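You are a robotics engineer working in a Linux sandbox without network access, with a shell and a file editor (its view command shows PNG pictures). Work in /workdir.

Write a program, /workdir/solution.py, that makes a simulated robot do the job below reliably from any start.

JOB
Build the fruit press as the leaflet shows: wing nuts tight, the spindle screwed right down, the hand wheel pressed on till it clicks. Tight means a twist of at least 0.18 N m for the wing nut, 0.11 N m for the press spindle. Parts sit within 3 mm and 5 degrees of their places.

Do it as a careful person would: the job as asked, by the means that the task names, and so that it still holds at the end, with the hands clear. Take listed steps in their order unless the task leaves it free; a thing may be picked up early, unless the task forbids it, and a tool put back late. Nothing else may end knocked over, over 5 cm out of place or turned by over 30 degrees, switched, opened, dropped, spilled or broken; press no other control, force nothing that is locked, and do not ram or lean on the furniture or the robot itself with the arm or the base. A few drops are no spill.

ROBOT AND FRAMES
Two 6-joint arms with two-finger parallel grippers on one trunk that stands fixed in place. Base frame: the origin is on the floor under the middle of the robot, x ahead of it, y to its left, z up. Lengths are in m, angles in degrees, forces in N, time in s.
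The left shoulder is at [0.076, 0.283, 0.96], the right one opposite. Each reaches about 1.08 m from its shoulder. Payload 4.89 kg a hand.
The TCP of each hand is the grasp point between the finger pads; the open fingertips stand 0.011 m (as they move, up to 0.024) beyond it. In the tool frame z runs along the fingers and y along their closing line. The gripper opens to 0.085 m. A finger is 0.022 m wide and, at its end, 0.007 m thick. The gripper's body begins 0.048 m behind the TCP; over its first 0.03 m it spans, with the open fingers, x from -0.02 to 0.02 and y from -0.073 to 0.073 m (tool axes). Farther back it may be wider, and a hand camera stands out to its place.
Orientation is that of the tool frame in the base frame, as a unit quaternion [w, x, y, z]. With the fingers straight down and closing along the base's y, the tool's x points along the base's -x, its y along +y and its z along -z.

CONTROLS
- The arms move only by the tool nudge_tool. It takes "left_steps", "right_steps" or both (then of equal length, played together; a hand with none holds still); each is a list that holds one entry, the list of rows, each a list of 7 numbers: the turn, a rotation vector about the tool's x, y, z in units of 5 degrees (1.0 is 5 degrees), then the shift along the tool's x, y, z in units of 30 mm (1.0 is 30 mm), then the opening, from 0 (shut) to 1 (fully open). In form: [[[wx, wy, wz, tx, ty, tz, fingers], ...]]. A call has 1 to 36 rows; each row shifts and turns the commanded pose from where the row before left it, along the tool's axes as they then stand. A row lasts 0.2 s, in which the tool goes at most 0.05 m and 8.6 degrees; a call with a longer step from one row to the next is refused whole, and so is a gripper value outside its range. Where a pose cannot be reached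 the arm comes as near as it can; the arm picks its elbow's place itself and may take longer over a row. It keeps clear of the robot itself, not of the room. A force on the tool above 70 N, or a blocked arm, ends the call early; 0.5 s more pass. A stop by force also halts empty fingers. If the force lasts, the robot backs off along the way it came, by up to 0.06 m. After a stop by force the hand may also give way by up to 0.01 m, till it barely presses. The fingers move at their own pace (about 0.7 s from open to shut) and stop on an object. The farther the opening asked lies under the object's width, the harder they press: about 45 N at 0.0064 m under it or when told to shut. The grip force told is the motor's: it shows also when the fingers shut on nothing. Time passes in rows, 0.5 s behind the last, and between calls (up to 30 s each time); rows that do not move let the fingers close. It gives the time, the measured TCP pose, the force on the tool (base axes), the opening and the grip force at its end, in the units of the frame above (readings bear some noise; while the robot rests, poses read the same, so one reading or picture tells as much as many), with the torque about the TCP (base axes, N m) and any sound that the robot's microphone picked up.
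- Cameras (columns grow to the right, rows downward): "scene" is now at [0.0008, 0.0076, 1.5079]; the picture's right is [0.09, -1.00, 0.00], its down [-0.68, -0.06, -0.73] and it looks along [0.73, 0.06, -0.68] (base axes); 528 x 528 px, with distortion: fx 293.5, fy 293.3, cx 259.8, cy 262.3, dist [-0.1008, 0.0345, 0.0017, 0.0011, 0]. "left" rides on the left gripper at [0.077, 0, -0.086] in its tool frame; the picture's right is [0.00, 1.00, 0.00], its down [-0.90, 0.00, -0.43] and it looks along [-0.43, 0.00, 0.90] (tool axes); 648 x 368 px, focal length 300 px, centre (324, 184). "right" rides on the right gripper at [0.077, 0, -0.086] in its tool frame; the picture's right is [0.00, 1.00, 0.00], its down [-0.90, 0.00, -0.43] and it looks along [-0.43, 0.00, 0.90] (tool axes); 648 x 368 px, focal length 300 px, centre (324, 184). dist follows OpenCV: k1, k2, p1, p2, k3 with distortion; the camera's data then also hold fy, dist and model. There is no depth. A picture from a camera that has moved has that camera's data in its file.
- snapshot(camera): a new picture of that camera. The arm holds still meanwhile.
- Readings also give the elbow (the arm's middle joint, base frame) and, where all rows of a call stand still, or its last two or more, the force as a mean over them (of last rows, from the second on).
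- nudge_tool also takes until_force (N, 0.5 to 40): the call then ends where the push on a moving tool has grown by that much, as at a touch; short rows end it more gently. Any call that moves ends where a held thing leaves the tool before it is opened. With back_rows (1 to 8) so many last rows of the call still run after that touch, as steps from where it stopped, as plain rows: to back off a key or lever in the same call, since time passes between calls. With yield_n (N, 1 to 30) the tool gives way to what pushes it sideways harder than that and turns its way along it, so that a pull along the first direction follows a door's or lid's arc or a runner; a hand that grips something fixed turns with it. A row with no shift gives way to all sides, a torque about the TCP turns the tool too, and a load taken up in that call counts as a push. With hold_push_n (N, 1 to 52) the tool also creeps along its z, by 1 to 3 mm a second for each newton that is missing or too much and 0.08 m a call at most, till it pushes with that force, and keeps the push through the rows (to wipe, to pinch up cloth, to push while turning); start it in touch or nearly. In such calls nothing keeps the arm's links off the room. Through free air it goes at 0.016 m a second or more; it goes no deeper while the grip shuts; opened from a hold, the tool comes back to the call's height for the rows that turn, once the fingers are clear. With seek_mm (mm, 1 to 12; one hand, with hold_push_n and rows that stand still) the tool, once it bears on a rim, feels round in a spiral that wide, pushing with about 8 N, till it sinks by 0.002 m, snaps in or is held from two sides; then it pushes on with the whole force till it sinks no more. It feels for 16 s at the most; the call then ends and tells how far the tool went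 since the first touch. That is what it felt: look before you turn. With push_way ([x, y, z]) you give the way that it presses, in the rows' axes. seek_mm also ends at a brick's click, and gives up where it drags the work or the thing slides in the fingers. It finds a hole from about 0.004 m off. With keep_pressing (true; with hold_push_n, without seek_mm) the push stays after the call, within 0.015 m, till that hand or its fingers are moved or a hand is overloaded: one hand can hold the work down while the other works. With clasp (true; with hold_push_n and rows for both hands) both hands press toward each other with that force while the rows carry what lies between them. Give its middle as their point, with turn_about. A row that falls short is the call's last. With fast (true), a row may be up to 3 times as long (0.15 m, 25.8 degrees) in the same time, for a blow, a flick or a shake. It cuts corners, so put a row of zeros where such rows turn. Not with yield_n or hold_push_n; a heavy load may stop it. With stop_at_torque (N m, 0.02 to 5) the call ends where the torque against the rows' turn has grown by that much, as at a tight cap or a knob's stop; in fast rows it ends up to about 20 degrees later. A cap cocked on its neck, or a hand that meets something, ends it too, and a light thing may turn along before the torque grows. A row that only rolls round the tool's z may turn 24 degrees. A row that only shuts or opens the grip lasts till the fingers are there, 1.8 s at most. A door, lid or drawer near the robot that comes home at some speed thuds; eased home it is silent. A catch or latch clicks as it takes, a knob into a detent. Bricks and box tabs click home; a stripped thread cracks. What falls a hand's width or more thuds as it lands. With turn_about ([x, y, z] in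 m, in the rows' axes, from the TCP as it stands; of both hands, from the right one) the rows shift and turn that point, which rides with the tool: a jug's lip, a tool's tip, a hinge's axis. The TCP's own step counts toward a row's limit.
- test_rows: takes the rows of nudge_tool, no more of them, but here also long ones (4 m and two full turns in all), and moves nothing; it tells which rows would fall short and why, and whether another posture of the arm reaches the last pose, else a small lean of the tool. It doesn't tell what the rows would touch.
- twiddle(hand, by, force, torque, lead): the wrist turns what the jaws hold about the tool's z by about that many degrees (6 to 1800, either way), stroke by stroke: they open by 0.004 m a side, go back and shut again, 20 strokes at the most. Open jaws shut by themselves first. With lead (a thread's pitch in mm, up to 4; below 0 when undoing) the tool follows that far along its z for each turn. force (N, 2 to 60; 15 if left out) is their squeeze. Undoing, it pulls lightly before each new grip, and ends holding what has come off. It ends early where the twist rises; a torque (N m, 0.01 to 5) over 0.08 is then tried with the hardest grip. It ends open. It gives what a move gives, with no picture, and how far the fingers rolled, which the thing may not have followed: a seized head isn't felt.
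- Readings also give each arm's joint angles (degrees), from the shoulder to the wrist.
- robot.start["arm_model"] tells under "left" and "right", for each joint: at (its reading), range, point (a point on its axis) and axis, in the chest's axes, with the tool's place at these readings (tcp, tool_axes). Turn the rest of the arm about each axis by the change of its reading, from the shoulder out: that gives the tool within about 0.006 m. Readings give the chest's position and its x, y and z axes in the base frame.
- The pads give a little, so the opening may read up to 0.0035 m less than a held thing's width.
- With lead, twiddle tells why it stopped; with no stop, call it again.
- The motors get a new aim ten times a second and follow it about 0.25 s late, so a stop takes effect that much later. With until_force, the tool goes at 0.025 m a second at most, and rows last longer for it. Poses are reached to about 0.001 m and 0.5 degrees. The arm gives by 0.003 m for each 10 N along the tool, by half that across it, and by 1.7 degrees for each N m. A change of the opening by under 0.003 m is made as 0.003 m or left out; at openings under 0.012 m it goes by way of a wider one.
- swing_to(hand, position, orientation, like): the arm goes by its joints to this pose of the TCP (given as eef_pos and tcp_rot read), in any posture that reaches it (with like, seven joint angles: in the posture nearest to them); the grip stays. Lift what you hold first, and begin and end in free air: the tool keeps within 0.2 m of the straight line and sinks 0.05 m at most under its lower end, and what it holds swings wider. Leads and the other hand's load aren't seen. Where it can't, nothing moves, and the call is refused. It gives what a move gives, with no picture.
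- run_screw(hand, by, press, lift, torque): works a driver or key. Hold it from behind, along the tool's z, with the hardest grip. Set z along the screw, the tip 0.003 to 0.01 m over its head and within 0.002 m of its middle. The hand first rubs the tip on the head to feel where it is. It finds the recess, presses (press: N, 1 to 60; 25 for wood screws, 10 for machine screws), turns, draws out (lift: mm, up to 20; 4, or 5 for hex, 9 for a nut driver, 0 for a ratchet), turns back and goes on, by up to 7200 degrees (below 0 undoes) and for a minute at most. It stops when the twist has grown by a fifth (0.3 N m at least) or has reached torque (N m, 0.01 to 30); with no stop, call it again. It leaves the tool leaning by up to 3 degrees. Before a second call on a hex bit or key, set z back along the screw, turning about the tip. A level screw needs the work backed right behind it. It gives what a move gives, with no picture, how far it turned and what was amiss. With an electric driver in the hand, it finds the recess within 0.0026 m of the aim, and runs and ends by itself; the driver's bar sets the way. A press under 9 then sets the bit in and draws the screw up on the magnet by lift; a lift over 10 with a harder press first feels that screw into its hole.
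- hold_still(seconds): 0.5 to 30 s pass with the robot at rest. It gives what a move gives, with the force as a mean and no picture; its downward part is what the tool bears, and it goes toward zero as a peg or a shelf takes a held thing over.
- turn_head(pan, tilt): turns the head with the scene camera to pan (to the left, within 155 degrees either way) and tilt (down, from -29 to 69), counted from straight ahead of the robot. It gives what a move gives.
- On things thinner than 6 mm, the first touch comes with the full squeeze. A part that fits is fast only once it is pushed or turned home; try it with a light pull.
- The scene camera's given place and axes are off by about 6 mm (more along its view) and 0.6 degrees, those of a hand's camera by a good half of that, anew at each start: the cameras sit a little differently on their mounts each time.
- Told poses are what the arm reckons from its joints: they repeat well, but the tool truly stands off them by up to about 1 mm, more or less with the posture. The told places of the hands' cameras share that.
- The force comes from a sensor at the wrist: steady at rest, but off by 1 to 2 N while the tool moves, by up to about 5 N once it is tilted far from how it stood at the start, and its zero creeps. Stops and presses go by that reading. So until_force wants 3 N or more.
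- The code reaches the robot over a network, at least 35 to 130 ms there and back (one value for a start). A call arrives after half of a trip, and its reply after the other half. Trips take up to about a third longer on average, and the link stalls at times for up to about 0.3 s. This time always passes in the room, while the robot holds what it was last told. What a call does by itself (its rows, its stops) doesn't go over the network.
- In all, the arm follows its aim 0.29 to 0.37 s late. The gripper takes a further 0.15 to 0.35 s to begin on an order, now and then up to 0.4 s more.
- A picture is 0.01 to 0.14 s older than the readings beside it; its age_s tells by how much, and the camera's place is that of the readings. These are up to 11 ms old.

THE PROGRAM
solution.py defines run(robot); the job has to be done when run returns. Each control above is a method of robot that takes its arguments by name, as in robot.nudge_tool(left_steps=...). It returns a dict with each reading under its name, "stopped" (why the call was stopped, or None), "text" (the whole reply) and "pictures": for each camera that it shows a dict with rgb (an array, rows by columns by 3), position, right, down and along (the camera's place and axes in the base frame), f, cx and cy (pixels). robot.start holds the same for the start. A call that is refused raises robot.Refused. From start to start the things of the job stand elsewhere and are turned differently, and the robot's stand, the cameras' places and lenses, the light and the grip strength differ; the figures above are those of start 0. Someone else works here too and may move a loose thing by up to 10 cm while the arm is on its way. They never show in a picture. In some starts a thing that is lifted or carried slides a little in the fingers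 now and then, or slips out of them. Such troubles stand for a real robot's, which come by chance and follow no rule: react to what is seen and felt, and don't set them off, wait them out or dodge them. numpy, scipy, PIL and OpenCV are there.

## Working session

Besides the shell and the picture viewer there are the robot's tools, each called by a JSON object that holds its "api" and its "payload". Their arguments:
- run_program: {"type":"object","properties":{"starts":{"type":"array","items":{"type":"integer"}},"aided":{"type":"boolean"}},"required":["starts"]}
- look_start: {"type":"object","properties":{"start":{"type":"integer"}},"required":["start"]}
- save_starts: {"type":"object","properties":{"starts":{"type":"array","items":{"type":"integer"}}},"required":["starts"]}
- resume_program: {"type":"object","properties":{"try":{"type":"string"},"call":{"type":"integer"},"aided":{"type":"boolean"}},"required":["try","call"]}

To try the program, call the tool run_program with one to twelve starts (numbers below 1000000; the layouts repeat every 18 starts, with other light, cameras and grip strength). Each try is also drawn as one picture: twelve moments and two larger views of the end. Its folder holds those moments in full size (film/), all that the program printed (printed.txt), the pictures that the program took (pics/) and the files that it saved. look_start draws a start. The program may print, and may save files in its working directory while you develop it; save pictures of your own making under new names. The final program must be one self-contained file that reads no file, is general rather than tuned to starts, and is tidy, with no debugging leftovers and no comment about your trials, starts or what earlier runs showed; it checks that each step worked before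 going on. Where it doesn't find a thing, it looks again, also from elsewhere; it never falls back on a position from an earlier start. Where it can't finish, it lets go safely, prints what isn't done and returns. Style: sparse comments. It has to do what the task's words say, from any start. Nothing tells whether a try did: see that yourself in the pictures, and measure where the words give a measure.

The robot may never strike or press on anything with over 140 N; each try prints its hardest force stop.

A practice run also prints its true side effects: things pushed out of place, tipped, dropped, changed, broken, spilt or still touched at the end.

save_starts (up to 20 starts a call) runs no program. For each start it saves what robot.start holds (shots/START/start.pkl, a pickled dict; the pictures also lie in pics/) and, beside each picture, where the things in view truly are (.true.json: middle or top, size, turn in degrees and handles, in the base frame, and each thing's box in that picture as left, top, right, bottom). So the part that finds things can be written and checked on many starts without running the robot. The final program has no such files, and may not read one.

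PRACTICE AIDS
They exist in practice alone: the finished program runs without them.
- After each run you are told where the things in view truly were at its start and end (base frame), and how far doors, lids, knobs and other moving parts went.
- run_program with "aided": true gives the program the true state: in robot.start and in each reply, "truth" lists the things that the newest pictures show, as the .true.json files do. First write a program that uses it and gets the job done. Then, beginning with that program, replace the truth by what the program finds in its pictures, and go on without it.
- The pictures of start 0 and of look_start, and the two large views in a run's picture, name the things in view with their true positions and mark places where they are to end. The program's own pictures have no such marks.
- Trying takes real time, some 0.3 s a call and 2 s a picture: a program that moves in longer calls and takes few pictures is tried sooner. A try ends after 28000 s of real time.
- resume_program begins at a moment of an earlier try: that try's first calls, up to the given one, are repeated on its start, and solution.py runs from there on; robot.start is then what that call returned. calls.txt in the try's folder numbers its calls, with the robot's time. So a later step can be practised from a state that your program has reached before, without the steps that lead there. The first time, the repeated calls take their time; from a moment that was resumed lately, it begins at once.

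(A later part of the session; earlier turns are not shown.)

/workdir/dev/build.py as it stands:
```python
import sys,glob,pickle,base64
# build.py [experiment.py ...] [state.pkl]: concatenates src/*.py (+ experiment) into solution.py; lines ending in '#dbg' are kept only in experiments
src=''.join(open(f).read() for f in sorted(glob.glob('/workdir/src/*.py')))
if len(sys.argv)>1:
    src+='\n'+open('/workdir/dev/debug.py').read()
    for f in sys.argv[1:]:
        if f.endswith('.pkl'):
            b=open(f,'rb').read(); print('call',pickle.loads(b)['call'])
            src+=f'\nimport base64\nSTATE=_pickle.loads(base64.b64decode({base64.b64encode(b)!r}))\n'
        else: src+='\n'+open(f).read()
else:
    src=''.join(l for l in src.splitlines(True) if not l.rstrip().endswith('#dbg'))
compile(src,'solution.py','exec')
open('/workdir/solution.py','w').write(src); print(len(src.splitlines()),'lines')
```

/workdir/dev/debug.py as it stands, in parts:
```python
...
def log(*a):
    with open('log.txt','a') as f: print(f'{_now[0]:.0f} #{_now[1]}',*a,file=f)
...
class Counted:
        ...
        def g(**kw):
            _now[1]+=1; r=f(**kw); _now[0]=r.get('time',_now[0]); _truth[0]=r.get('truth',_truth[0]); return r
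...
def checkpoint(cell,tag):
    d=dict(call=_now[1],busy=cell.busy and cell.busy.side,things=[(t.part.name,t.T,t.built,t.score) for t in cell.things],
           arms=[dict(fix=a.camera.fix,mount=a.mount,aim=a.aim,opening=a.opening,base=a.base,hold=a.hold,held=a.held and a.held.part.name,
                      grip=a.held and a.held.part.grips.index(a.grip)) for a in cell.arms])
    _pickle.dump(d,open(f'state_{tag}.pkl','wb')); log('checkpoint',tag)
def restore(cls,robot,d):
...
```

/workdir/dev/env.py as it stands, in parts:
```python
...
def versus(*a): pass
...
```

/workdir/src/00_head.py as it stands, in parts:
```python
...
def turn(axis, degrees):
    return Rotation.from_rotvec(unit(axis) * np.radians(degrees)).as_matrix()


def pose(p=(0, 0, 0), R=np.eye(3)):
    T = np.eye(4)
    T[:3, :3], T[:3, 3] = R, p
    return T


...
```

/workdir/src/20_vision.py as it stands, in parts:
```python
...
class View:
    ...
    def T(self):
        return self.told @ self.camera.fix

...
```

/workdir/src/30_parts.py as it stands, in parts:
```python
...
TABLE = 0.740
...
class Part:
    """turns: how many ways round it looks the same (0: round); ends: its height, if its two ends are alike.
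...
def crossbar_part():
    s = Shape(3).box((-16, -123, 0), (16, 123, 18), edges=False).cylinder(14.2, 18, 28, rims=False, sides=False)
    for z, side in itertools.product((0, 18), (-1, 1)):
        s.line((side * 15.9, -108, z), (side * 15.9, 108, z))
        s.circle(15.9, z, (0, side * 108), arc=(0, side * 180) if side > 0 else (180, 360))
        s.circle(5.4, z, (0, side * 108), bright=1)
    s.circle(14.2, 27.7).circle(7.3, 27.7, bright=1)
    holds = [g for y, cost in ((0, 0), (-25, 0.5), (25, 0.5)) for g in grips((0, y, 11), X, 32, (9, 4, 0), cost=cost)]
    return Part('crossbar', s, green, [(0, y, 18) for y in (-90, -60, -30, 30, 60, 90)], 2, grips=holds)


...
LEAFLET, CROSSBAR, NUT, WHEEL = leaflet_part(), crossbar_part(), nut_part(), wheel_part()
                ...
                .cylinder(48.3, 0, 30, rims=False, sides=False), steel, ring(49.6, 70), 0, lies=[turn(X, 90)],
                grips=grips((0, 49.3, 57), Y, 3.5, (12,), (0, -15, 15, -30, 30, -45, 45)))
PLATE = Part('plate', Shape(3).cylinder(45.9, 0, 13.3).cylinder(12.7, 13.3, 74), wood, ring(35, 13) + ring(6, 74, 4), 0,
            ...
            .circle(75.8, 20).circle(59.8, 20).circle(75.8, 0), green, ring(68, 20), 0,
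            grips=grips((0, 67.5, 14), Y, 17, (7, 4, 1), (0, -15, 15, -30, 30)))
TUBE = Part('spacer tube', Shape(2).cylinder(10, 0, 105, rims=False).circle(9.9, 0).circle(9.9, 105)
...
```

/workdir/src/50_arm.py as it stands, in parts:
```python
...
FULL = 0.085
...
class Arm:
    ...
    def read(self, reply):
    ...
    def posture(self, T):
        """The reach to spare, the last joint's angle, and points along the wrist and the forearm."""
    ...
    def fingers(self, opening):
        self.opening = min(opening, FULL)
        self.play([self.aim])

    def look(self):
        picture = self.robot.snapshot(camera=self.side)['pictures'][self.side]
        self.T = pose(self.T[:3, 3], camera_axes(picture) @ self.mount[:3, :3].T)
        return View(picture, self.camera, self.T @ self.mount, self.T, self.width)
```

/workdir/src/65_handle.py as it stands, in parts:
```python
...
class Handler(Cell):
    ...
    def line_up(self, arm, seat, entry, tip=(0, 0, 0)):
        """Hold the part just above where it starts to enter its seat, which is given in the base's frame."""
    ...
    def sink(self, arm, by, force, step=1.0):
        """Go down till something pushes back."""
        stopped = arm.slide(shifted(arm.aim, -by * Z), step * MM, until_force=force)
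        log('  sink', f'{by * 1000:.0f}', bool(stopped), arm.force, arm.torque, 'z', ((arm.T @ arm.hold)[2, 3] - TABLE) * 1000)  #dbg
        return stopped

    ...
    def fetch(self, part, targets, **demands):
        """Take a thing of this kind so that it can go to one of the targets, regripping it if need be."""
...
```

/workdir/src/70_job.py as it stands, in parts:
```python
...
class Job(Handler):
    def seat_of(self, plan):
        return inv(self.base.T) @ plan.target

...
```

```bash
cd /workdir; python3 - <<'E'
p='/workdir/src/30_parts.py'; s=open(p).read()
s=s.replace("return Part('crossbar', s, green, [(0, y, 18) for y in (-90, -60, -30, 30, 60, 90)], 2, grips=holds)","return Part('crossbar', s, green, [(0, y, 18) for y in (-90, -60, -30, 30, 60, 90)], 2, grips=holds, weight=5.5)")
s=s.replace("(0, -15, 15, -30, 30, -45, 45)))","(0, -15, 15, -30, 30, -45, 45)), weight=3.7)")
s=s.replace("(7, 4, 1), (0, -15, 15, -30, 30)))","(7, 4, 1), (0, -15, 15, -30, 30)), weight=2.4)")
open(p,'w').write(s)
E
cat > tmp/x4.py <<'E'
def roll(a,deg,**o):
    n=math.ceil(abs(deg)/15)
    r=a.read(a.robot.nudge_tool(**{a.side+'_steps':[[[0,0,deg/5/n,0,0,0,a.opening/FULL]]*n]},**o)); a.aim=a.T
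    log('roll',deg,f"z{(a.T[2,3]-TABLE)*1000:.2f} w{a.width*1000:.1f} j{r[a.side+'_joint angles'][-1]}",a.force,a.torque,(r['stopped'] or '')[:90]); return r
@guarded
def run(robot):
    c=restore(Job,robot,STATE)
    G=[g for g in NUT.grips if g.T[2,2]<-.999 and g.width<0.02][:2]
    plan=c.fetch(NUT,[c.base.T@pose([0,-0.108,0.175],turn(Z,a)) for a in range(0,180,15)],entry=0.012,grips=G); a=plan.arm
    c.line_up(a,c.seat_of(plan),0.012); checkpoint(c,'nut')
    c.sink(a,0.016,3); log(a.reply['text'][:900]); a.look(); log(a.posture(a.T)[:2])
    d=a.posture(a.T)[1]
    r=roll(a,-60,hold_push_n=3); log(r['text'][:900]); log(a.posture(a.T)[:2])
    for k in range(3):
        roll(a,60,hold_push_n=3,stop_at_torque=0.2)
    a.look(); log(versus(NUT,a.T@a.hold))
    a.fingers(0.055); a.look(); log(versus(NUT,a.T@a.hold))
E
python3 dev/build.py tmp/x4.py runs/012_start12/state_crossbar.pkl
```

```text
call 465
1543 lines
```

{"api": "resume_program", "payload": {"try": "012_start12", "call": 465, "aided": true}}

```text
start 12: the program ran to its end; ended at 1149 s after 24 calls; force stops 0; side effects: none; picture: runs/013_start12/film.png
truly, at the start (base frame, m): press base middle [0.771, 0.128, 0.834], turned -87.0 degrees; oak stave middle [0.695, 0.531, 0.797], turned -90.0 degrees; oak stave middle [0.695, 0.478, 0.797], turned -90.0 degrees; oak stave middle [0.801, 0.584, 0.787], turned 20.0 degrees; oak stave middle [0.971, 0.328, 0.787], turned -133.0 degrees; oak stave middle [0.637, 0.316, 0.787], turned 139.0 degrees; oak stave middle [0.745, 0.622, 0.787], turned 157.0 degrees; oak stave middle [0.73, 0.58, 0.787], turned 72.0 degrees; oak stave middle [0.76, 0.425, 0.797], turned -90.0 degrees; oak stave middle [0.627, 0.176, 0.787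], turned 111.0 degrees; oak stave middle [0.955, 0.196, 0.787], turned 101.0 degrees; pulp strainer middle [0.682, -0.134, 0.785], turned -90.0 degrees; top hoop middle [0.858, 0.47, 0.76], turned -90.0 degrees; pressing plate middle [0.645, -0.32, 0.787], turned -50.0 degrees; crossbar middle [0.867, -0.204, 0.776], turned -90.0 degrees; spacer tube middle [0.825, 0.335, 0.802], turned -90.0 degrees
truly, at the end (base frame, m): press base middle [0.743, 0.122, 0.834], turned -71.0 degrees; oak stave middle [0.755, 0.064, 0.825], turned -180.0 degrees; oak stave middle [0.79, 0.177, 0.825], turned 145.0 degrees; oak stave middle [0.695, 0.107, 0.825], turned 109.0 degrees; oak stave middle [0.813, 0.146, 0.825], turned 109.0 degrees; oak stave middle [0.718, 0.176, 0.825], turned -143.0 degrees; oak stave middle [0.718, 0.076, 0.825], turned -35.0 degrees; oak stave middle [0.791, 0.077, 0.826], turned -143.0 degrees; oak stave middle [0.814, 0.107, 0.826], turned -107.0 degrees; oak stave middle [0.696, 0.144, 0.826], turned -107.0 degrees; pulp strainer middle [0.754, 0.126, 0.813], turned -71.0 degrees; top hoop middle [0.754, 0.126, 0.869], turned -109.0 degrees; pressing plate middle [0.752, 0.126, 0.851], turned -2.0 degrees; crossbar middle [0.755, 0.127, 0.911], turned -71.0 degrees; spacer tube middle [0.79, 0.025, 0.844], turned -95.0 degrees; spacer tube middle [0.72, 0.229, 0.844], turned -77.0 degrees
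```

```bash
cd /workdir; cut -c1-230 runs/013*/log.txt | grep -v "trim\|^left\|^right"
```

```text
0 #465 plan wing nut  right 0.91 w18 0 [814.5 -102.8 776.6] y-89.6 t0.7 -> [789.8 21.7 941.4] y-162.0 t0.0
1112 #467   refit wing nut 0.54 0.53 | 0.73 0.73 [-0.38 -0.38 -0.03] [-0.  0.  0.] [-0.43 -0.67 -0.03] [ 0.02 -0.01  0.07]
1116 #469   refit wing nut 0.52 0.52 | 0.74 0.74 [ 0.15 -0.16 -0.02] [-0.    0.    0.09] [ 0.17 -0.15 -0.07] [0.   0.09 0.32]
1124 #472   shut 18.0 [ 0.3  0.2 -0.1] [-0.05  0.01 -0.01] [1.78 0.53 0.73] [ 0.08 -0.09 -0.08]
1127 #473   lifted 18.0 False [-0.5 -0.1 -1.7] [-0.02 -0.08 -0.02]
1132 #475   hold 0.45 0.51 | 0.61 0.65 n144 [-0.21 -0.11 -0.07] [-0.01 -0.18 -0.34] [-1.46 -0.19  1.57] [ 0.04 -1.44 -0.58]
1132 #475    no truth
1132 #475   base 0.58 n237 [-1.09 -0.43  0.  ] [-0.   -0.   -0.01]
1135 #476   bring [ 0.08 -0.17 -0.55] [ 0.08 -0.17 -0.55] [ 0.23  0.01 -0.25]
1135 #477   hold 0.47 0.53 | 0.60 0.67 n148 [-0.12  0.04  0.01] [ 0.03 -0.27  0.06] [-2.12  0.04  3.11] [ 0.03 -1.34  0.03]
1135 #477    no truth
1135 #477   base 0.58 n229 [-0.14 -0.17  0.  ] [ 0.    0.   -0.11]
1138 #480   bring [ 0.64 -0.53  0.07] [ 0.64 -0.53  0.07] [ 0.17  0.28 -0.3 ]
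1138 #480 checkpoint nut
1141 #481    resync right [-0.34 -0.03  8.73] [-0.27 -0.41  0.3 ] stopped in row 9 (right hand): the force on the tool changed by as much as  [ 1.7  0.  -0.1]
1141 #481   sink 16 True [ 1.7  0.  -0.1] [-0.04  0.23  0.01] z 182.71577500409475
1141 #481 time: 1140.9
chest position: [0.0001, 0.0002, 0.9601]
chest axes: [[1.0, 0.0, 0.0], [0.0, 1.0, 0.0], [0.0, 0.0, 1.0]]
head pan, tilt: [5.4, 33.7]
stopped in row 9 (right hand): the force on the tool changed by as much as was a
1141 #482 (0.040435212103514195, 4.132765981400087)
1143 #483 roll -60 z209.50 w18.0 j-53.3 [ 8.7 15.3 -1.3] [ 0.31  0.14 -1.45] 
1143 #483 time: 1142.6
chest position: [0.0002, 0.0006, 0.9601]
chest axes: [[1.0, 0.0, -0.0001], [0.0, 1.0, -0.0005], [0.0001, 0.0005, 1.0]]
head pan, tilt: [5.4, 33.7]
1143 #483 (0.03893604098933956, -53.22987064975951)
1144 #484 roll 60 z208.80 w16.8 j3.9 [2.4 7.8 3.2] [0.12 0.28 0.05] 
1146 #485 roll 60 z208.70 w16.8 j63.9 [ 4.3 10.5  2.3] [0.17 0.29 0.05] 
1147 #486 roll 60 z208.60 w16.8 j123.9 [ 7.4 10.8  2.7] [0.26 0.13 0.05] 
1147 #487 no truth
1149 #489 no truth
1149 #489 cpu 0.7308827600000001
```

```bash
cd /workdir; ls; wc -l src/*.py dev/*.py tmp/*.py; cat src/00_head.py src/10_solids.py
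```

```text
dev
pics
runs
shots
solution.py
src
start0
tmp
    70 src/00_head.py
   185 src/10_solids.py
   180 src/20_vision.py
   165 src/30_parts.py
   177 src/40_find.py
   138 src/50_arm.py
   205 src/60_cell.py
   328 src/65_handle.py
    15 src/70_job.py
    14 dev/build.py
    11 dev/data.py
    58 dev/debug.py
   142 dev/env.py
    71 dev/lib0.py
    38 tmp/ba.py
    24 tmp/base.py
    14 tmp/base2.py
    11 tmp/e1.py
    13 tmp/f1.py
    26 tmp/f2.py
    20 tmp/g1.py
     8 tmp/g2.py
    14 tmp/g3.py
    22 tmp/m1.py
    12 tmp/m2.py
     5 tmp/m3.py
    20 tmp/m4.py
     5 tmp/m5.py
    15 tmp/m6.py
    12 tmp/m7.py
    10 tmp/m8.py
    11 tmp/mont.py
     8 tmp/p.py
     6 tmp/reach.py
    26 tmp/rect.py
     5 tmp/t.py
    14 tmp/v.py
    11 tmp/x1.py
    14 tmp/x2.py
    39 tmp/x3.py
    17 tmp/x4.py
  2179 total
import copy
import functools
import itertools
import math

import cv2
import numpy as np
from scipy.spatial.transform import Rotation

X, Y, Z = np.eye(3)
MM = 0.001


def unit(v):
    v = np.asarray(v, float)
    return v / np.maximum(np.linalg.norm(v, axis=-1, keepdims=True), 1e-12)


def turn(axis, degrees):
    return Rotation.from_rotvec(unit(axis) * np.radians(degrees)).as_matrix()


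def pose(p=(0, 0, 0), R=np.eye(3)):
    T = np.eye(4)
    T[:3, :3], T[:3, 3] = R, p
    return T


def inv(T):
    return pose(-T[:3, :3].T @ T[:3, 3], T[:3, :3].T)


def apply(T, points):
    return np.asarray(points, float) @ T[:3, :3].T + T[:3, 3]


def shifted(T, by):
    return pose(T[:3, 3] + by, T[:3, :3])


def rotvec(R):
    return Rotation.from_matrix(R).as_rotvec()


def from_rotvec(w):
    return Rotation.from_rotvec(w).as_matrix()


def angle(a, b):
    return np.degrees(np.arccos(np.clip(unit(a) @ unit(b), -1, 1)))


def heading(v):
    return np.degrees(np.arctan2(v[1], v[0]))


def gap(A, B):
    return np.linalg.norm(A[:3, 3] - B[:3, 3])


def twist(A, B):
    return np.degrees(np.linalg.norm(rotvec(A[:3, :3].T @ B[:3, :3])))


def align(a, b):
    """The smallest rotation that takes direction a to direction b."""
    axis = np.cross(a, b)
    if np.linalg.norm(axis) < 1e-9:
        axis = np.cross(a, X if abs(a[0]) < 0.9 else Y)
    return turn(axis, angle(a, b))


# ---------------------------------------------------------------- solids and edge models

class Solids:
    """Boxes and hollow cylinders. A row: centre, axes, half sizes, bore radius (-1 for a box)."""

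    def __init__(self, rows=()):
        self.rows = np.array(rows, float).reshape(-1, 16)
        self.c, self.half, self.bore = self.rows[:, :3], self.rows[:, 12:15], self.rows[:, 15]
        self.R = self.rows[:, 3:12].reshape(-1, 3, 3)
        self.radius = np.linalg.norm(self.half, axis=1)
        extent = (np.abs(self.R) @ self.half[..., None])[..., 0]
        self.lo, self.hi = self.c - extent, self.c + extent

    def __add__(self, other):
        return Solids(np.vstack([self.rows, other.rows]))

    def moved(self, T):
        return Solids(np.c_[apply(T, self.c), (T[:3, :3] @ self.R).reshape(-1, 9), self.half, self.bore])

    def near(self, p, reach):
        return Solids(self.rows[self.distances(np.reshape(p, (1, 3)))[:, 0] < reach])

    def local(self, points):
        return (points[None] - self.c[:, None]) @ self.R

    def distances(self, points):
        q = np.abs(self.local(points))
        d = q - self.half[:, None]
        k = self.bore >= 0
        r = np.hypot(q[k, :, 0], q[k, :, 1])
        bore = self.bore[k, None]
        d[k, :, 0] = np.maximum(r - self.half[k, None, 0], np.where(bore > 0, bore - r, -1))
        d[k, :, 1] = -1
        return np.linalg.norm(np.maximum(d, 0), axis=2) + np.minimum(d.max(2), 0)

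    def distance(self, points):
        return self.distances(points).min(0, initial=1.0)

    def room(self, points, enough):
        """The least distance to the points, as far as it is less than enough."""
        close = ((self.lo < points.max(0) + enough) & (self.hi > points.min(0) - enough)).all(1)
        if not close.any():
            return enough
        points = points[points[:, 2] < self.hi[close, 2].max() + enough]
        return Solids(self.rows[close]).distances(points).min(initial=enough)

    def skin(self, step):
        """Points on the surfaces, at most about a step apart."""
        points = []
        for c, R, half, bore in zip(self.c, self.R, self.half, self.bore):
            xs, ys, zs = (np.linspace(-h, h, int(2 * h / step) + 2) for h in half)
            if bore < 0:
                q = np.array(list(itertools.product(xs, ys, zs)))
                q = q[(np.abs(q) > half - 1e-9).any(1)]
            else:
                a = np.linspace(0, 2 * np.pi, max(8, int(6.3 * half[0] / step)), endpoint=False)
                rings = [(half[0], z) for z in zs] + [(r, z) for z in zs[[0, -1]] for r in np.arange(bore, half[0], step)]
                q = np.vstack([np.c_[r * np.cos(a), r * np.sin(a), z + 0 * a] for r, z in rings])
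            points.append(c + q @ R.T)
        return np.vstack(points)

    def hide(self, eye, points, slack=1.2 * MM):
        """Which of the points are hidden from the eye."""
        if not len(points) or not len(self.rows):
            return np.zeros(len(points), bool)
        rays = points - eye
        length = np.linalg.norm(rays, axis=1)
        rays = rays / length[:, None]
        to = self.c - eye
        along = to @ rays.T
        close = (to ** 2).sum(1)[:, None] - along ** 2 < self.radius[:, None] ** 2
        i, j = np.nonzero(close & (along - self.radius[:, None] < length))
        o = np.einsum('nk,nkl->nl', -to[i], self.R[i])
        d = np.einsum('nk,nkl->nl', rays[j], self.R[i])
        d = np.where(np.abs(d) < 1e-9, 1e-9, d)
        half, bore = self.half[i] - 0.1 * MM, self.bore[i]
        a, b = (-half - o) / d, (half - o) / d
        enter = np.maximum(np.minimum(a, b).max(1), 0.01)
        leave = np.minimum(np.maximum(a, b).min(1), length[j] - slack)
        dd = (d[:, :2] ** 2).sum(1)
        mid = -(o[:, :2] * d[:, :2]).sum(1) / dd
        miss = (o[:, :2] ** 2).sum(1) - mid ** 2 * dd
        outer = np.where(bore >= 0, np.sqrt(np.maximum(half[:, 0] ** 2 - miss, 0) / dd), np.inf)
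        inner = np.where(bore > 0, np.sqrt(np.maximum((bore + 0.1 * MM) ** 2 - miss, 0) / dd), 0)
        enter, leave = np.maximum(enter, mid - outer), np.minimum(leave, mid + outer)
        hit = (leave > enter) & ((enter < mid - inner) | (leave > mid + inner))
        return np.bincount(j[hit], minlength=len(points)) > 0


class Shape:
    """A part's solids and the edges that pictures show of it; lengths are given in mm."""

    def __init__(self, step=2.5):
        self.step = step
        self.solids = Solids()
        self.edges = np.zeros((0, 9))
        self.outlines = []

    def _add(self, points, tangents, bright):
        rows = np.c_[points * MM, np.broadcast_to(tangents, points.shape), np.broadcast_to(bright, points.shape)]
        self.edges = np.vstack([self.edges, rows])
        return self

    def line(self, a, b, bright=(0, 0, 0)):
        a, b = np.array(a, float), np.array(b, float)
        length = np.linalg.norm(b - a)
        n = max(2, int(round(length / self.step)))
        margin = min(1.5 / length, 0.3)
        return self._add(a + np.linspace(margin, 1 - margin, n)[:, None] * (b - a), unit(b - a), bright)

    def path(self, corners):
        for a, b in zip(corners, corners[1:]):
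            self.line(a, b)
        return self

    def circle(self, r, z, at=(0, 0), bright=0, arc=(0, 360)):
        n = max(12, int(np.radians(arc[1] - arc[0]) * r / self.step))
        a = np.radians(arc[0] + (np.arange(n) + 0.5) / n * (arc[1] - arc[0]))
        out = np.c_[np.cos(a), np.sin(a), 0 * a]
        return self._add(out * r + [*at, z], np.cross(Z, out), out * bright)

    def box(self, lo, hi, R=np.eye(3), edges=True):
        lo, hi = np.array(lo, float), np.array(hi, float)
        self.solids += Solids([[*R @ (lo + hi) / 2 * MM, *R.ravel(), *np.abs(hi - lo) / 2 * MM, -1]])
        for a in itertools.product((0, 1), repeat=3) if edges else ():
            for k in np.nonzero(np.array(a) == 0)[0]:
                self.line(R @ np.where(a, hi, lo), R @ np.where(a + np.eye(3)[k], hi, lo))
        return self

    def cylinder(self, r, z0, z1, bore=0, at=(0, 0), R=np.eye(3), rims=True, sides=True):
        centre = R @ [*at, (z0 + z1) / 2] * MM
        self.solids += Solids([[*centre, *R.ravel(), r * MM, r * MM, (z1 - z0) / 2 * MM, bore * MM]])
        for z in (z0, z1) if rims else ():
            for radius in (r, bore) if bore else (r,):
                self.circle(radius, z, at)
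        if sides:
            heights = np.linspace(z0 + 1.5, z1 - 1.5, max(2, int((z1 - z0) / self.step)))
            self.outlines.append((np.array(at) * MM, r * MM, heights * MM))
        return self

    def beam(self, a, b, half_x, half_width):
        """A solid bar between two points of the y-z plane."""
        a, b = np.array([0, *a], float), np.array([0, *b], float)
        R = np.c_[X, np.cross(unit(b - a), X), unit(b - a)]
        margin = np.array([half_x, half_width, half_width * 0.6])
        return self.box(a @ R - margin, b @ R + margin, R, edges=False)

    def samples(self, eye):
        """Edge points, tangents and brighter sides as seen from an eye in the part's frame."""
        rows = [self.edges]
        for at, r, heights in self.outlines:
            to = eye[:2] - at
            far = np.linalg.norm(to)
            for side in (-1, 1) if far > 1.3 * r else ():
                a = np.arctan2(to[1], to[0]) + side * np.arccos(r / far)
                row = np.array([at[0] + r * np.cos(a), at[1] + r * np.sin(a), 0, 0, 0, 1, 0, 0, 0])
                rows.append(row + heights[:, None] * np.eye(9)[2])
        rows = np.vstack(rows)
        return rows[~self.solids.hide(eye, rows[:, :3])]


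def fingertip(width):
    """How far the fingertips stand beyond the TCP at this opening."""
    return np.sqrt(0.0575 ** 2 - (width / 2 - 0.0057) ** 2) - 0.033


@functools.cache
def hand_model(width_mm):
    """The hand's solids in the tool frame, and points on the pads and on the rest of it."""
    w, t = width_mm / 2, fingertip(width_mm * MM) / MM
    pads, links, body = Shape(), Shape(), Shape()
    for k in (-1, 1):
        pads.box((-11, k * w, t - 38), (11, k * (w + 7.5), t), edges=False)
        pads.box((-7.5, k * (w + 7), t - 38), (7.5, k * (w + 13), t - 6), edges=False)
        links.beam((k * (w + 7), t - 44), (k * 13, -62), 19.5, 6)
        links.beam((k * (w + 7), t - 45), (k * (w + 26), t - 48), 13.5, 6)
        links.beam((k * (w + 26), t - 47), (k * (56 + w / 6), -66 - w / 2.2), 13.5, 7)
    links.box((-16, -24, -60), (16, 24, -48), edges=False)
    body.box((-19.5, -54, -92), (19.5, 54, -58), edges=False)
    body.cylinder(39, -295, -99)
    camera = Shape().box((64, -15, -116), (101, 15, -83), edges=False).box((37, -7, -126), (64, 7, -104), edges=False)
    rest = np.vstack([links.solids.skin(8 * MM), (body.solids + camera.solids).skin(13 * MM)])
    return pads.solids + links.solids + body.solids, pads.solids.skin(5 * MM), rest
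```

```bash
cd /workdir; cat src/30_parts.py src/50_arm.py
```

```text
# ---------------------------------------------------------------- the parts

TABLE = 0.740
BOARD = 10 * MM


def green(r, g, b):
    return (g > 1.08 * r) & (g > 0.95 * b)


def red(r, g, b):
    return (r > 1.9 * g) & (b > 0.55 * g)


def wood(r, g, b):
    return (r > 1.05 * g) & (r < 2.4 * g) & (g > 1.1 * b)


def brass(r, g, b):
    return (r > g) & (r < 2.4 * g) & (g > 1.3 * b)


def steel(r, g, b):
    return (r < 1.55 * g) & (g < 1.6 * b) & (g < 1.1 * r)


class Grip:
    """Where the fingers take a part: the tool's pose in the part's frame, the width, and a cost."""

    def __init__(self, point, across, approach, width, depth, cost):
        approach = unit(approach)
        self.point, self.width, self.cost = np.array(point) * MM, width * MM, cost
        self.T = pose(self.point - approach * (fingertip(self.width) - depth * MM),
                      np.c_[np.cross(across, approach), across, approach])


def grips(point, across, width, depths, leans=range(-60, 61, 10), cost=0.0):
    """A fan of grips, leaning about the closing line; depths are fingertip depths in mm, best first."""
    return [Grip(point, side * across, turn(across, lean) @ -Z, width, depth, cost + abs(lean) / 60 + (depths[0] - depth) / 12)
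            for depth in depths for lean in leans for side in (1, -1)]


class Part:
    """turns: how many ways round it looks the same (0: round); ends: its height, if its two ends are alike.
    lies: the ways it can lie other than upright."""

    def __init__(self, name, shape, colour, paint, turns=1, ends=0, lies=(), grips=(), weight=0.5):
        self.name, self.shape, self.colour, self.paint = name, shape, colour, np.array(paint, float) * MM
        self.turns, self.ends, self.lies, self.weight = turns, ends, lies, weight
        self.grips = sorted(grips, key=lambda grip: grip.cost)
        self.skin = shape.solids.skin(7 * MM if turns != 1 else 20 * MM)
        self.middle = (self.skin.min(0) + self.skin.max(0)) / 2
        self.radius = np.linalg.norm(self.skin - self.middle, axis=1).max()
        self.alike = [pose(R=turn(Z, a)) for a in np.arange(0, 360, 360 / (turns or 24))]
        if ends:
            self.alike += [S @ pose(Z * ends * MM, turn(X, 180)) for S in self.alike]


def ring(r, z, n=12):
    return [turn(Z, a) @ [r, 0, z] for a in np.arange(0, 360, 360 / n)]


def base_part():
    s = Shape(3)
    for k in range(10):
        R = turn(Z, 36 * k)
        for x, half, bright in ((52.4, 16, 1), (56.1, 15, -1), (67.9, 15, 1), (71.7, 21, -1)):
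            s.line(R @ [x, -half, 58.3], R @ [x, half, 58.3], bright * R @ X)
        for side in (-1, 1):
            s.line(R @ [60, side * 17.4, 58.3], R @ [68, side * 17.4, 58.3], side * R @ Y)
    s.circle(88.5, 52.1, bright=1, arc=(-170, 170))
    for arc in ((-170, -102), (-78, 78), (102, 170)):
        s.circle(92.8, 52.1, arc=arc)
    s.cylinder(92, 0, 51.5, rims=False, sides=False).cylinder(74, 40, 57.5, rims=False, sides=False)
    s.box((-15.6, -123.6, 0), (15.6, 123.6, 49.5), edges=False).box((-119, -14, 25), (0, 14, 48), edges=False)
    for y in (-1, 1):
        s.cylinder(4.9, 52, 174, at=(0, y * 108), rims=False).cylinder(3.9, 174, 187, at=(0, y * 108), rims=False)
        s.path([(-15.6, y * 93, 49.6), (-15.6, y * 123.6, 49.6), (15.6, y * 123.6, 49.6), (15.6, y * 93, 49.6)])
    return Part('base', s, green, ring(90, 52))


def board_part(name):
    s = Shape(5).box((-140, -135, 0), (140, 135, 10), edges=False)
    s.path([(-140, -135, 10), (140, -135, 10), (140, 135, 10), (-140, 135, 10), (-140, -135, 10)])
    if name == 'rack':
        for x in (-30.8, -49, -95.8, -114):
            s.box((x - 3.2, -130, 10), (x + 3.2, 130, 30), edges=False)
            s.path([(x - 3.5, -130, 30.3), (x + 3.5, -130, 30.3), (x + 3.5, 130, 30.3), (x - 3.5, 130, 30.3),
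                    (x - 3.5, -130, 30.3)])
    else:
        s.cylinder(14.4, 10, 44.6, 7.5, SOCKET[:2] / MM, rims=False).circle(14.4, 44.6, SOCKET[:2] / MM)
        for y in (-65, 65):
            s.box((90, y - 5, 10), (130, y + 5, 22), edges=False)
    return Part(name, s, None, [])


def leaflet_part():
    s, R = Shape(6), turn(Y, 29.5)
    s.box((0, -212, 0), (150, 212, 302), R, edges=False)
    for height in (0, 8, 95, 183):
        s.line(R @ [0, -202, height] + 3 * Z, R @ [0, 202, height] + 3 * Z)
    for y in (-210, -202, -101, 0, 101, 202, 210):
        s.line(R @ [0, y, 8] + 3 * Z, R @ [0, y, 200] + 3 * Z)
    return Part('leaflet', s, steel, [R @ [0, y, z] + 3 * Z for y in range(-195, 200, 30) for z in (4, 100)])


def crossbar_part():
    s = Shape(3).box((-16, -123, 0), (16, 123, 18), edges=False).cylinder(14.2, 18, 28, rims=False, sides=False)
    for z, side in itertools.product((0, 18), (-1, 1)):
        s.line((side * 15.9, -108, z), (side * 15.9, 108, z))
        s.circle(15.9, z, (0, side * 108), arc=(0, side * 180) if side > 0 else (180, 360))
        s.circle(5.4, z, (0, side * 108), bright=1)
    s.circle(14.2, 27.7).circle(7.3, 27.7, bright=1)
    holds = [g for y, cost in ((0, 0), (-25, 0.5), (25, 0.5)) for g in grips((0, y, 11), X, 32, (9, 4, 0), cost=cost)]
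    return Part('crossbar', s, green, [(0, y, 18) for y in (-90, -60, -30, 30, 60, 90)], 2, grips=holds, weight=5.5)


def nut_part():
    s = Shape(1.5).cylinder(9, 0, 12, rims=False).circle(8.8, 12).circle(4.4, 12, bright=1).circle(9, 0)
    for side in (-1, 1):
        s.box((side * 9, -2, 2), (side * 15, 2, 13), edges=False).box((side * 14, -2, 9), (side * 21.5, 2, 20), edges=False)
        for y in (-2, 2):
            s.path([(side * x, y, z) for x, z in ((9, 13), (14, 21), (20.5, 20), (22, 12), (13, 2))])
        s.line((side * 20.5, -2, 20), (side * 20.5, 2, 20))
    holds = grips((0, 0, 7), Y, 18, (5, 2, -1, -4)) + grips((0, 0, 15), X, 44, (8, 3), cost=0.5)
    holds += grips((22, 0, 16), Y, 4, (5, 0), cost=1.5)
    return Part('wing nut', s, brass, ring(7, 12, 8) + [(17, 0, 20), (-17, 0, 20)], 2,
                lies=[turn(X, 75), turn(X, 180)], grips=holds)


def wheel_part():
    s = Shape(3).cylinder(42.3, 3.5, 6.5, bore=32.7, rims=False, sides=False).circle(42.5, 5).circle(32.5, 5)
    s.cylinder(13, 0, 25.5, rims=False).cylinder(9, 25.5, 29.3, rims=False, sides=False).circle(13, 25.5).circle(9, 29.3)
    return Part('hand wheel', s, red, ring(37.5, 9) + ring(5, 29, 4), 0, lies=[turn(X, 150)],
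                grips=grips((0, 0, 20), Y, 26, (8, 4, 0)))


SOCKET = np.array([34, 19, 10]) * MM
SLOTS = (-39.9 * MM, -104.9 * MM)
BASE, RACK, TRAY = base_part(), board_part('rack'), board_part('tray')
LEAFLET, CROSSBAR, NUT, WHEEL = leaflet_part(), crossbar_part(), nut_part(), wheel_part()
STAVE = Part('stave', Shape().box((-5, -16.5, 0), (5, 16.5, 95)), wood,
             [(0, y, z) for y in (-10, 0, 10) for z in (0, 95)] + [(x, y, z) for x, y in ((5, 0), (-5, 0), (0, 16.5), (0, -16.5))
                                                                  for z in (15, 47, 80)],
             2, 95, [turn(X, 90), turn(Y, 90)],
             grips((0, 0, 85), X, 10, (9, 3), (0, -7, 7, -15, 15, -22, 22, -30, 30, -45, 45, -60, 60))
             + grips((0, 0, 82), Y, 33, (10, 2, -2, -4.5, -6.5), cost=1.0)
             + [g for z in (55, 82) for across, width in ((X, 10), (Y, 33))
                for g in grips((0, 0, z), across, width, (3, 1, -1.5, -4), (-90, -80, -70, 70, 80, 90), 1.0)])
STRAINER = Part('strainer', Shape(3).cylinder(51, 0, 70, bore=48.3, rims=False).circle(51, 70).circle(48.3, 70).circle(51, 0)
                .cylinder(48.3, 0, 30, rims=False, sides=False), steel, ring(49.6, 70), 0, lies=[turn(X, 90)],
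                grips=grips((0, 49.3, 57), Y, 3.5, (12,), (0, -15, 15, -30, 30, -45, 45)), weight=3.7)
PLATE = Part('plate', Shape(3).cylinder(45.9, 0, 13.3).cylinder(12.7, 13.3, 74), wood, ring(35, 13) + ring(6, 74, 4), 0,
             lies=[turn(X, 119)], grips=grips((0, 0, 63), Y, 25.5, (10,), range(-90, 91, 10)))
HOOP = Part('hoop', Shape(3).cylinder(75.8, 0, 20, bore=70, rims=False).cylinder(70, 15, 20, bore=59.8, rims=False, sides=False)
            .circle(75.8, 20).circle(59.8, 20).circle(75.8, 0), green, ring(68, 20), 0,
            grips=grips((0, 67.5, 14), Y, 17, (7, 4, 1), (0, -15, 15, -30, 30)), weight=2.4)
TUBE = Part('spacer tube', Shape(2).cylinder(10, 0, 105, rims=False).circle(9.9, 0).circle(9.9, 105)
            .circle(5.3, 0, bright=1).circle(5.3, 105, bright=1), steel, ring(8, 105, 6) + ring(8, 0, 6) + ring(10, 52, 6), 0, 105,
            [turn(X, 90)], grips((0, 0, 93), Y, 20, (10, 4, -1)) + grips((0, 0, 65), Y, 20, (6, 2), (-90, -75, 75, 90), 1.0))
SPINDLE = Part('spindle', Shape(2).cylinder(14.3, 74, 92).cylinder(4.8, 92, 106, rims=False).circle(3.8, 106)
               .cylinder(6, 0, 74, rims=False), steel, ring(10, 92, 8) + ring(14.3, 83, 8), 0, lies=[turn(X, 84), turn(X, 90)],
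               grips=grips((0, 0, 83), Y, 28.6, (14, 8, 2)))


# ---------------------------------------------------------------- an arm

FULL = 0.085
SHOULDER = np.array([0.06, 0.42, 0.96])
UPPER, FORE, SIDESTEP, WRIST, HAND = 0.425, 0.392, 0.134, 0.1, 0.242
MAX_ROLL = 172
STRETCH = 3 * MM


class Mishap(Exception):
    pass


class Dropped(Mishap):
    pass


class Arm:
    def __init__(self, robot, side):
        self.robot, self.side = robot, side
        self.mirror = np.array([1, 1 if side == 'left' else -1, 1])
        self.camera = Camera()
        self.read(robot.start)
        self.aim, self.opening = self.T, min(self.width, FULL)
        self.held = self.hold = self.grip = self.base = None
        picture = robot.start['pictures'][side]
        self.mount = inv(self.T) @ pose(picture['position'], camera_axes(picture))

    def read(self, reply):
        w, *xyz = reply[self.side + '_tcp_rot']
        self.T = pose(reply[self.side + '_eef_pos'], Rotation.from_quat([*xyz, w]).as_matrix())
        self.width = reply[self.side + '_width']
        self.force = np.array(reply[self.side + '_contact_force'])
        self.torque = np.array(reply[self.side + '_wrist_torque'])
        self.reply = reply
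        return reply

    def posture(self, T):
        """The reach to spare, the last joint's angle, and points along the wrist and the forearm."""
        p, x, y, z = (T[:3, k] * self.mirror for k in (3, 0, 1, 2))
        centre = p - HAND * z - SHOULDER
        a = math.atan2(centre[1], centre[0]) + math.asin(min(1, SIDESTEP / math.hypot(*centre[:2])))
        out, side = np.array([math.cos(a), math.sin(a), 0]), np.array([-math.sin(a), math.cos(a), 0])
        w = np.array([-z[2] * side[1], z[2] * side[0], z[0] * side[1] - z[1] * side[0]])
        sine = math.hypot(*w)
        w /= max(sine, 1e-9)
        joint = centre - WRIST * w
        r, h = joint @ out, joint[2]
        far = math.hypot(r, h)
        spare = min(UPPER + FORE - far, far - 0.3, sine - 0.4)
        rise = math.atan2(h, r) + math.acos(min(1, max(-1, (far ** 2 + UPPER ** 2 - FORE ** 2) / (2 * far * UPPER))))
        elbow, end = UPPER * (out * math.cos(rise) + Z * math.sin(rise)), joint + SIDESTEP * side
        spine = [centre - 0.05 * w, joint, joint - 0.02 * w, joint + 0.07 * side, end, end + 0.02 * side,
                 0.8 * end + 0.2 * elbow, 0.6 * end + 0.4 * elbow]
        roll = math.degrees(math.atan2(-(y @ w) * self.mirror[1], -(x @ w)))
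        return spare, roll, (np.array(spine) + SHOULDER) * self.mirror

    def outward(self, p):
        return unit((p - SHOULDER * self.mirror) * [1, 1, 0])

    def rolled(self, p, z, roll):
        """The pose at p that points along z with the last joint at this angle."""
        T = pose(p, align(-Z, z) @ np.diag([-1.0, 1, -1]))
        return T @ pose(R=turn(Z, (self.posture(T)[1] - roll) * self.mirror[1]))

    def reaches(self, T):
        spare, roll, _ = self.posture(T)
        return spare >= STRETCH and abs(roll) <= MAX_ROLL

    def within_reach(self, T, lean):
        """The pose, leant outward by up to so many degrees and then drawn back, till the arm reaches it."""
        out = self.outward(T[:3, 3])
        for _ in range(12):
            lack = STRETCH - self.posture(T)[0]
            if lack <= 0:
                break
            by = min(lean, np.degrees((lack + 0.3 * MM) / HAND))
            lean -= by
            T = pose(T[:3, 3] - out * (0 if by else lack + 0.3 * MM), turn(np.cross(out, Z), by) @ T[:3, :3])
        return T

    def between(self, A, B, step, swing=7.0):
        """Poses from A to B by a way round that the last joint can go."""
        a, b = self.posture(A)[1], self.posture(B)[1]
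        tip = rotvec(align(A[:3, 2], B[:3, 2]))
        n = math.ceil(max(gap(A, B) / step, (abs(b - a) + np.degrees(np.linalg.norm(tip))) / swing, 1e-3))
        return [self.rolled(A[:3, 3] + t * (B[:3, 3] - A[:3, 3]), from_rotvec(t * tip) @ A[:3, 2], a + t * (b - a))
                for t in np.arange(1, n) / n] + [B]

    def rows(self, poses):
        """At most 36 rows, where they end, and the poses that are left over."""
        rows, A = [], self.aim
        for k, B in enumerate(poses):
            step = inv(A) @ B
            w = rotvec(step[:3, :3])
            n = math.ceil(max(np.degrees(np.linalg.norm(w)) / 8.4, gap(A, B) / 0.049, 1e-3))
            if len(rows) + n > 36 and rows:
                return rows, A, poses[k:]
            for i in range(n):
                shift = from_rotvec(-w * i / n) @ step[:3, 3] / n
                rows.append(np.r_[np.degrees(w) / 5 / n, shift / 0.03, self.opening / FULL].tolist())
            A = B
        return rows, A, []

    def play(self, poses, **options):
        """Run through the poses; tells why the arm stopped, if it did."""
        while poses:
            rows, self.aim, poses = self.rows(poses)
            stopped = self.read(self.robot.nudge_tool(**{self.side + '_steps': [rows]}, **options))['stopped']
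            if stopped or gap(self.T, self.aim) > 8 * MM or twist(self.T, self.aim) > 3:
                log('   resync', self.side, diff(self.aim, self.T), (stopped or '')[:75], self.force)  #dbg
                self.aim = self.T
            if stopped:
                return stopped
        return None

    def go(self, poses):
        """Move through free air and come to rest."""
        stopped = self.play(poses + poses[-1:])
        if stopped:
            raise Mishap(f'the arm stopped: {stopped}')
        if np.abs(self.T - self.aim)[:3, 3].max() > 0.9 * MM or twist(self.T, self.aim) > 0.7:
            log('   trim', self.side, diff(self.aim, self.T))  #dbg
            self.aim = self.T

    def slide(self, goal, step, **options):
        return self.play(self.between(self.aim, goal, step), **options)

    def fingers(self, opening):
        self.opening = min(opening, FULL)
        self.play([self.aim])

    def look(self):
        picture = self.robot.snapshot(camera=self.side)['pictures'][self.side]
        self.T = pose(self.T[:3, 3], camera_axes(picture) @ self.mount[:3, :3].T)
        return View(picture, self.camera, self.T @ self.mount, self.T, self.width)
```

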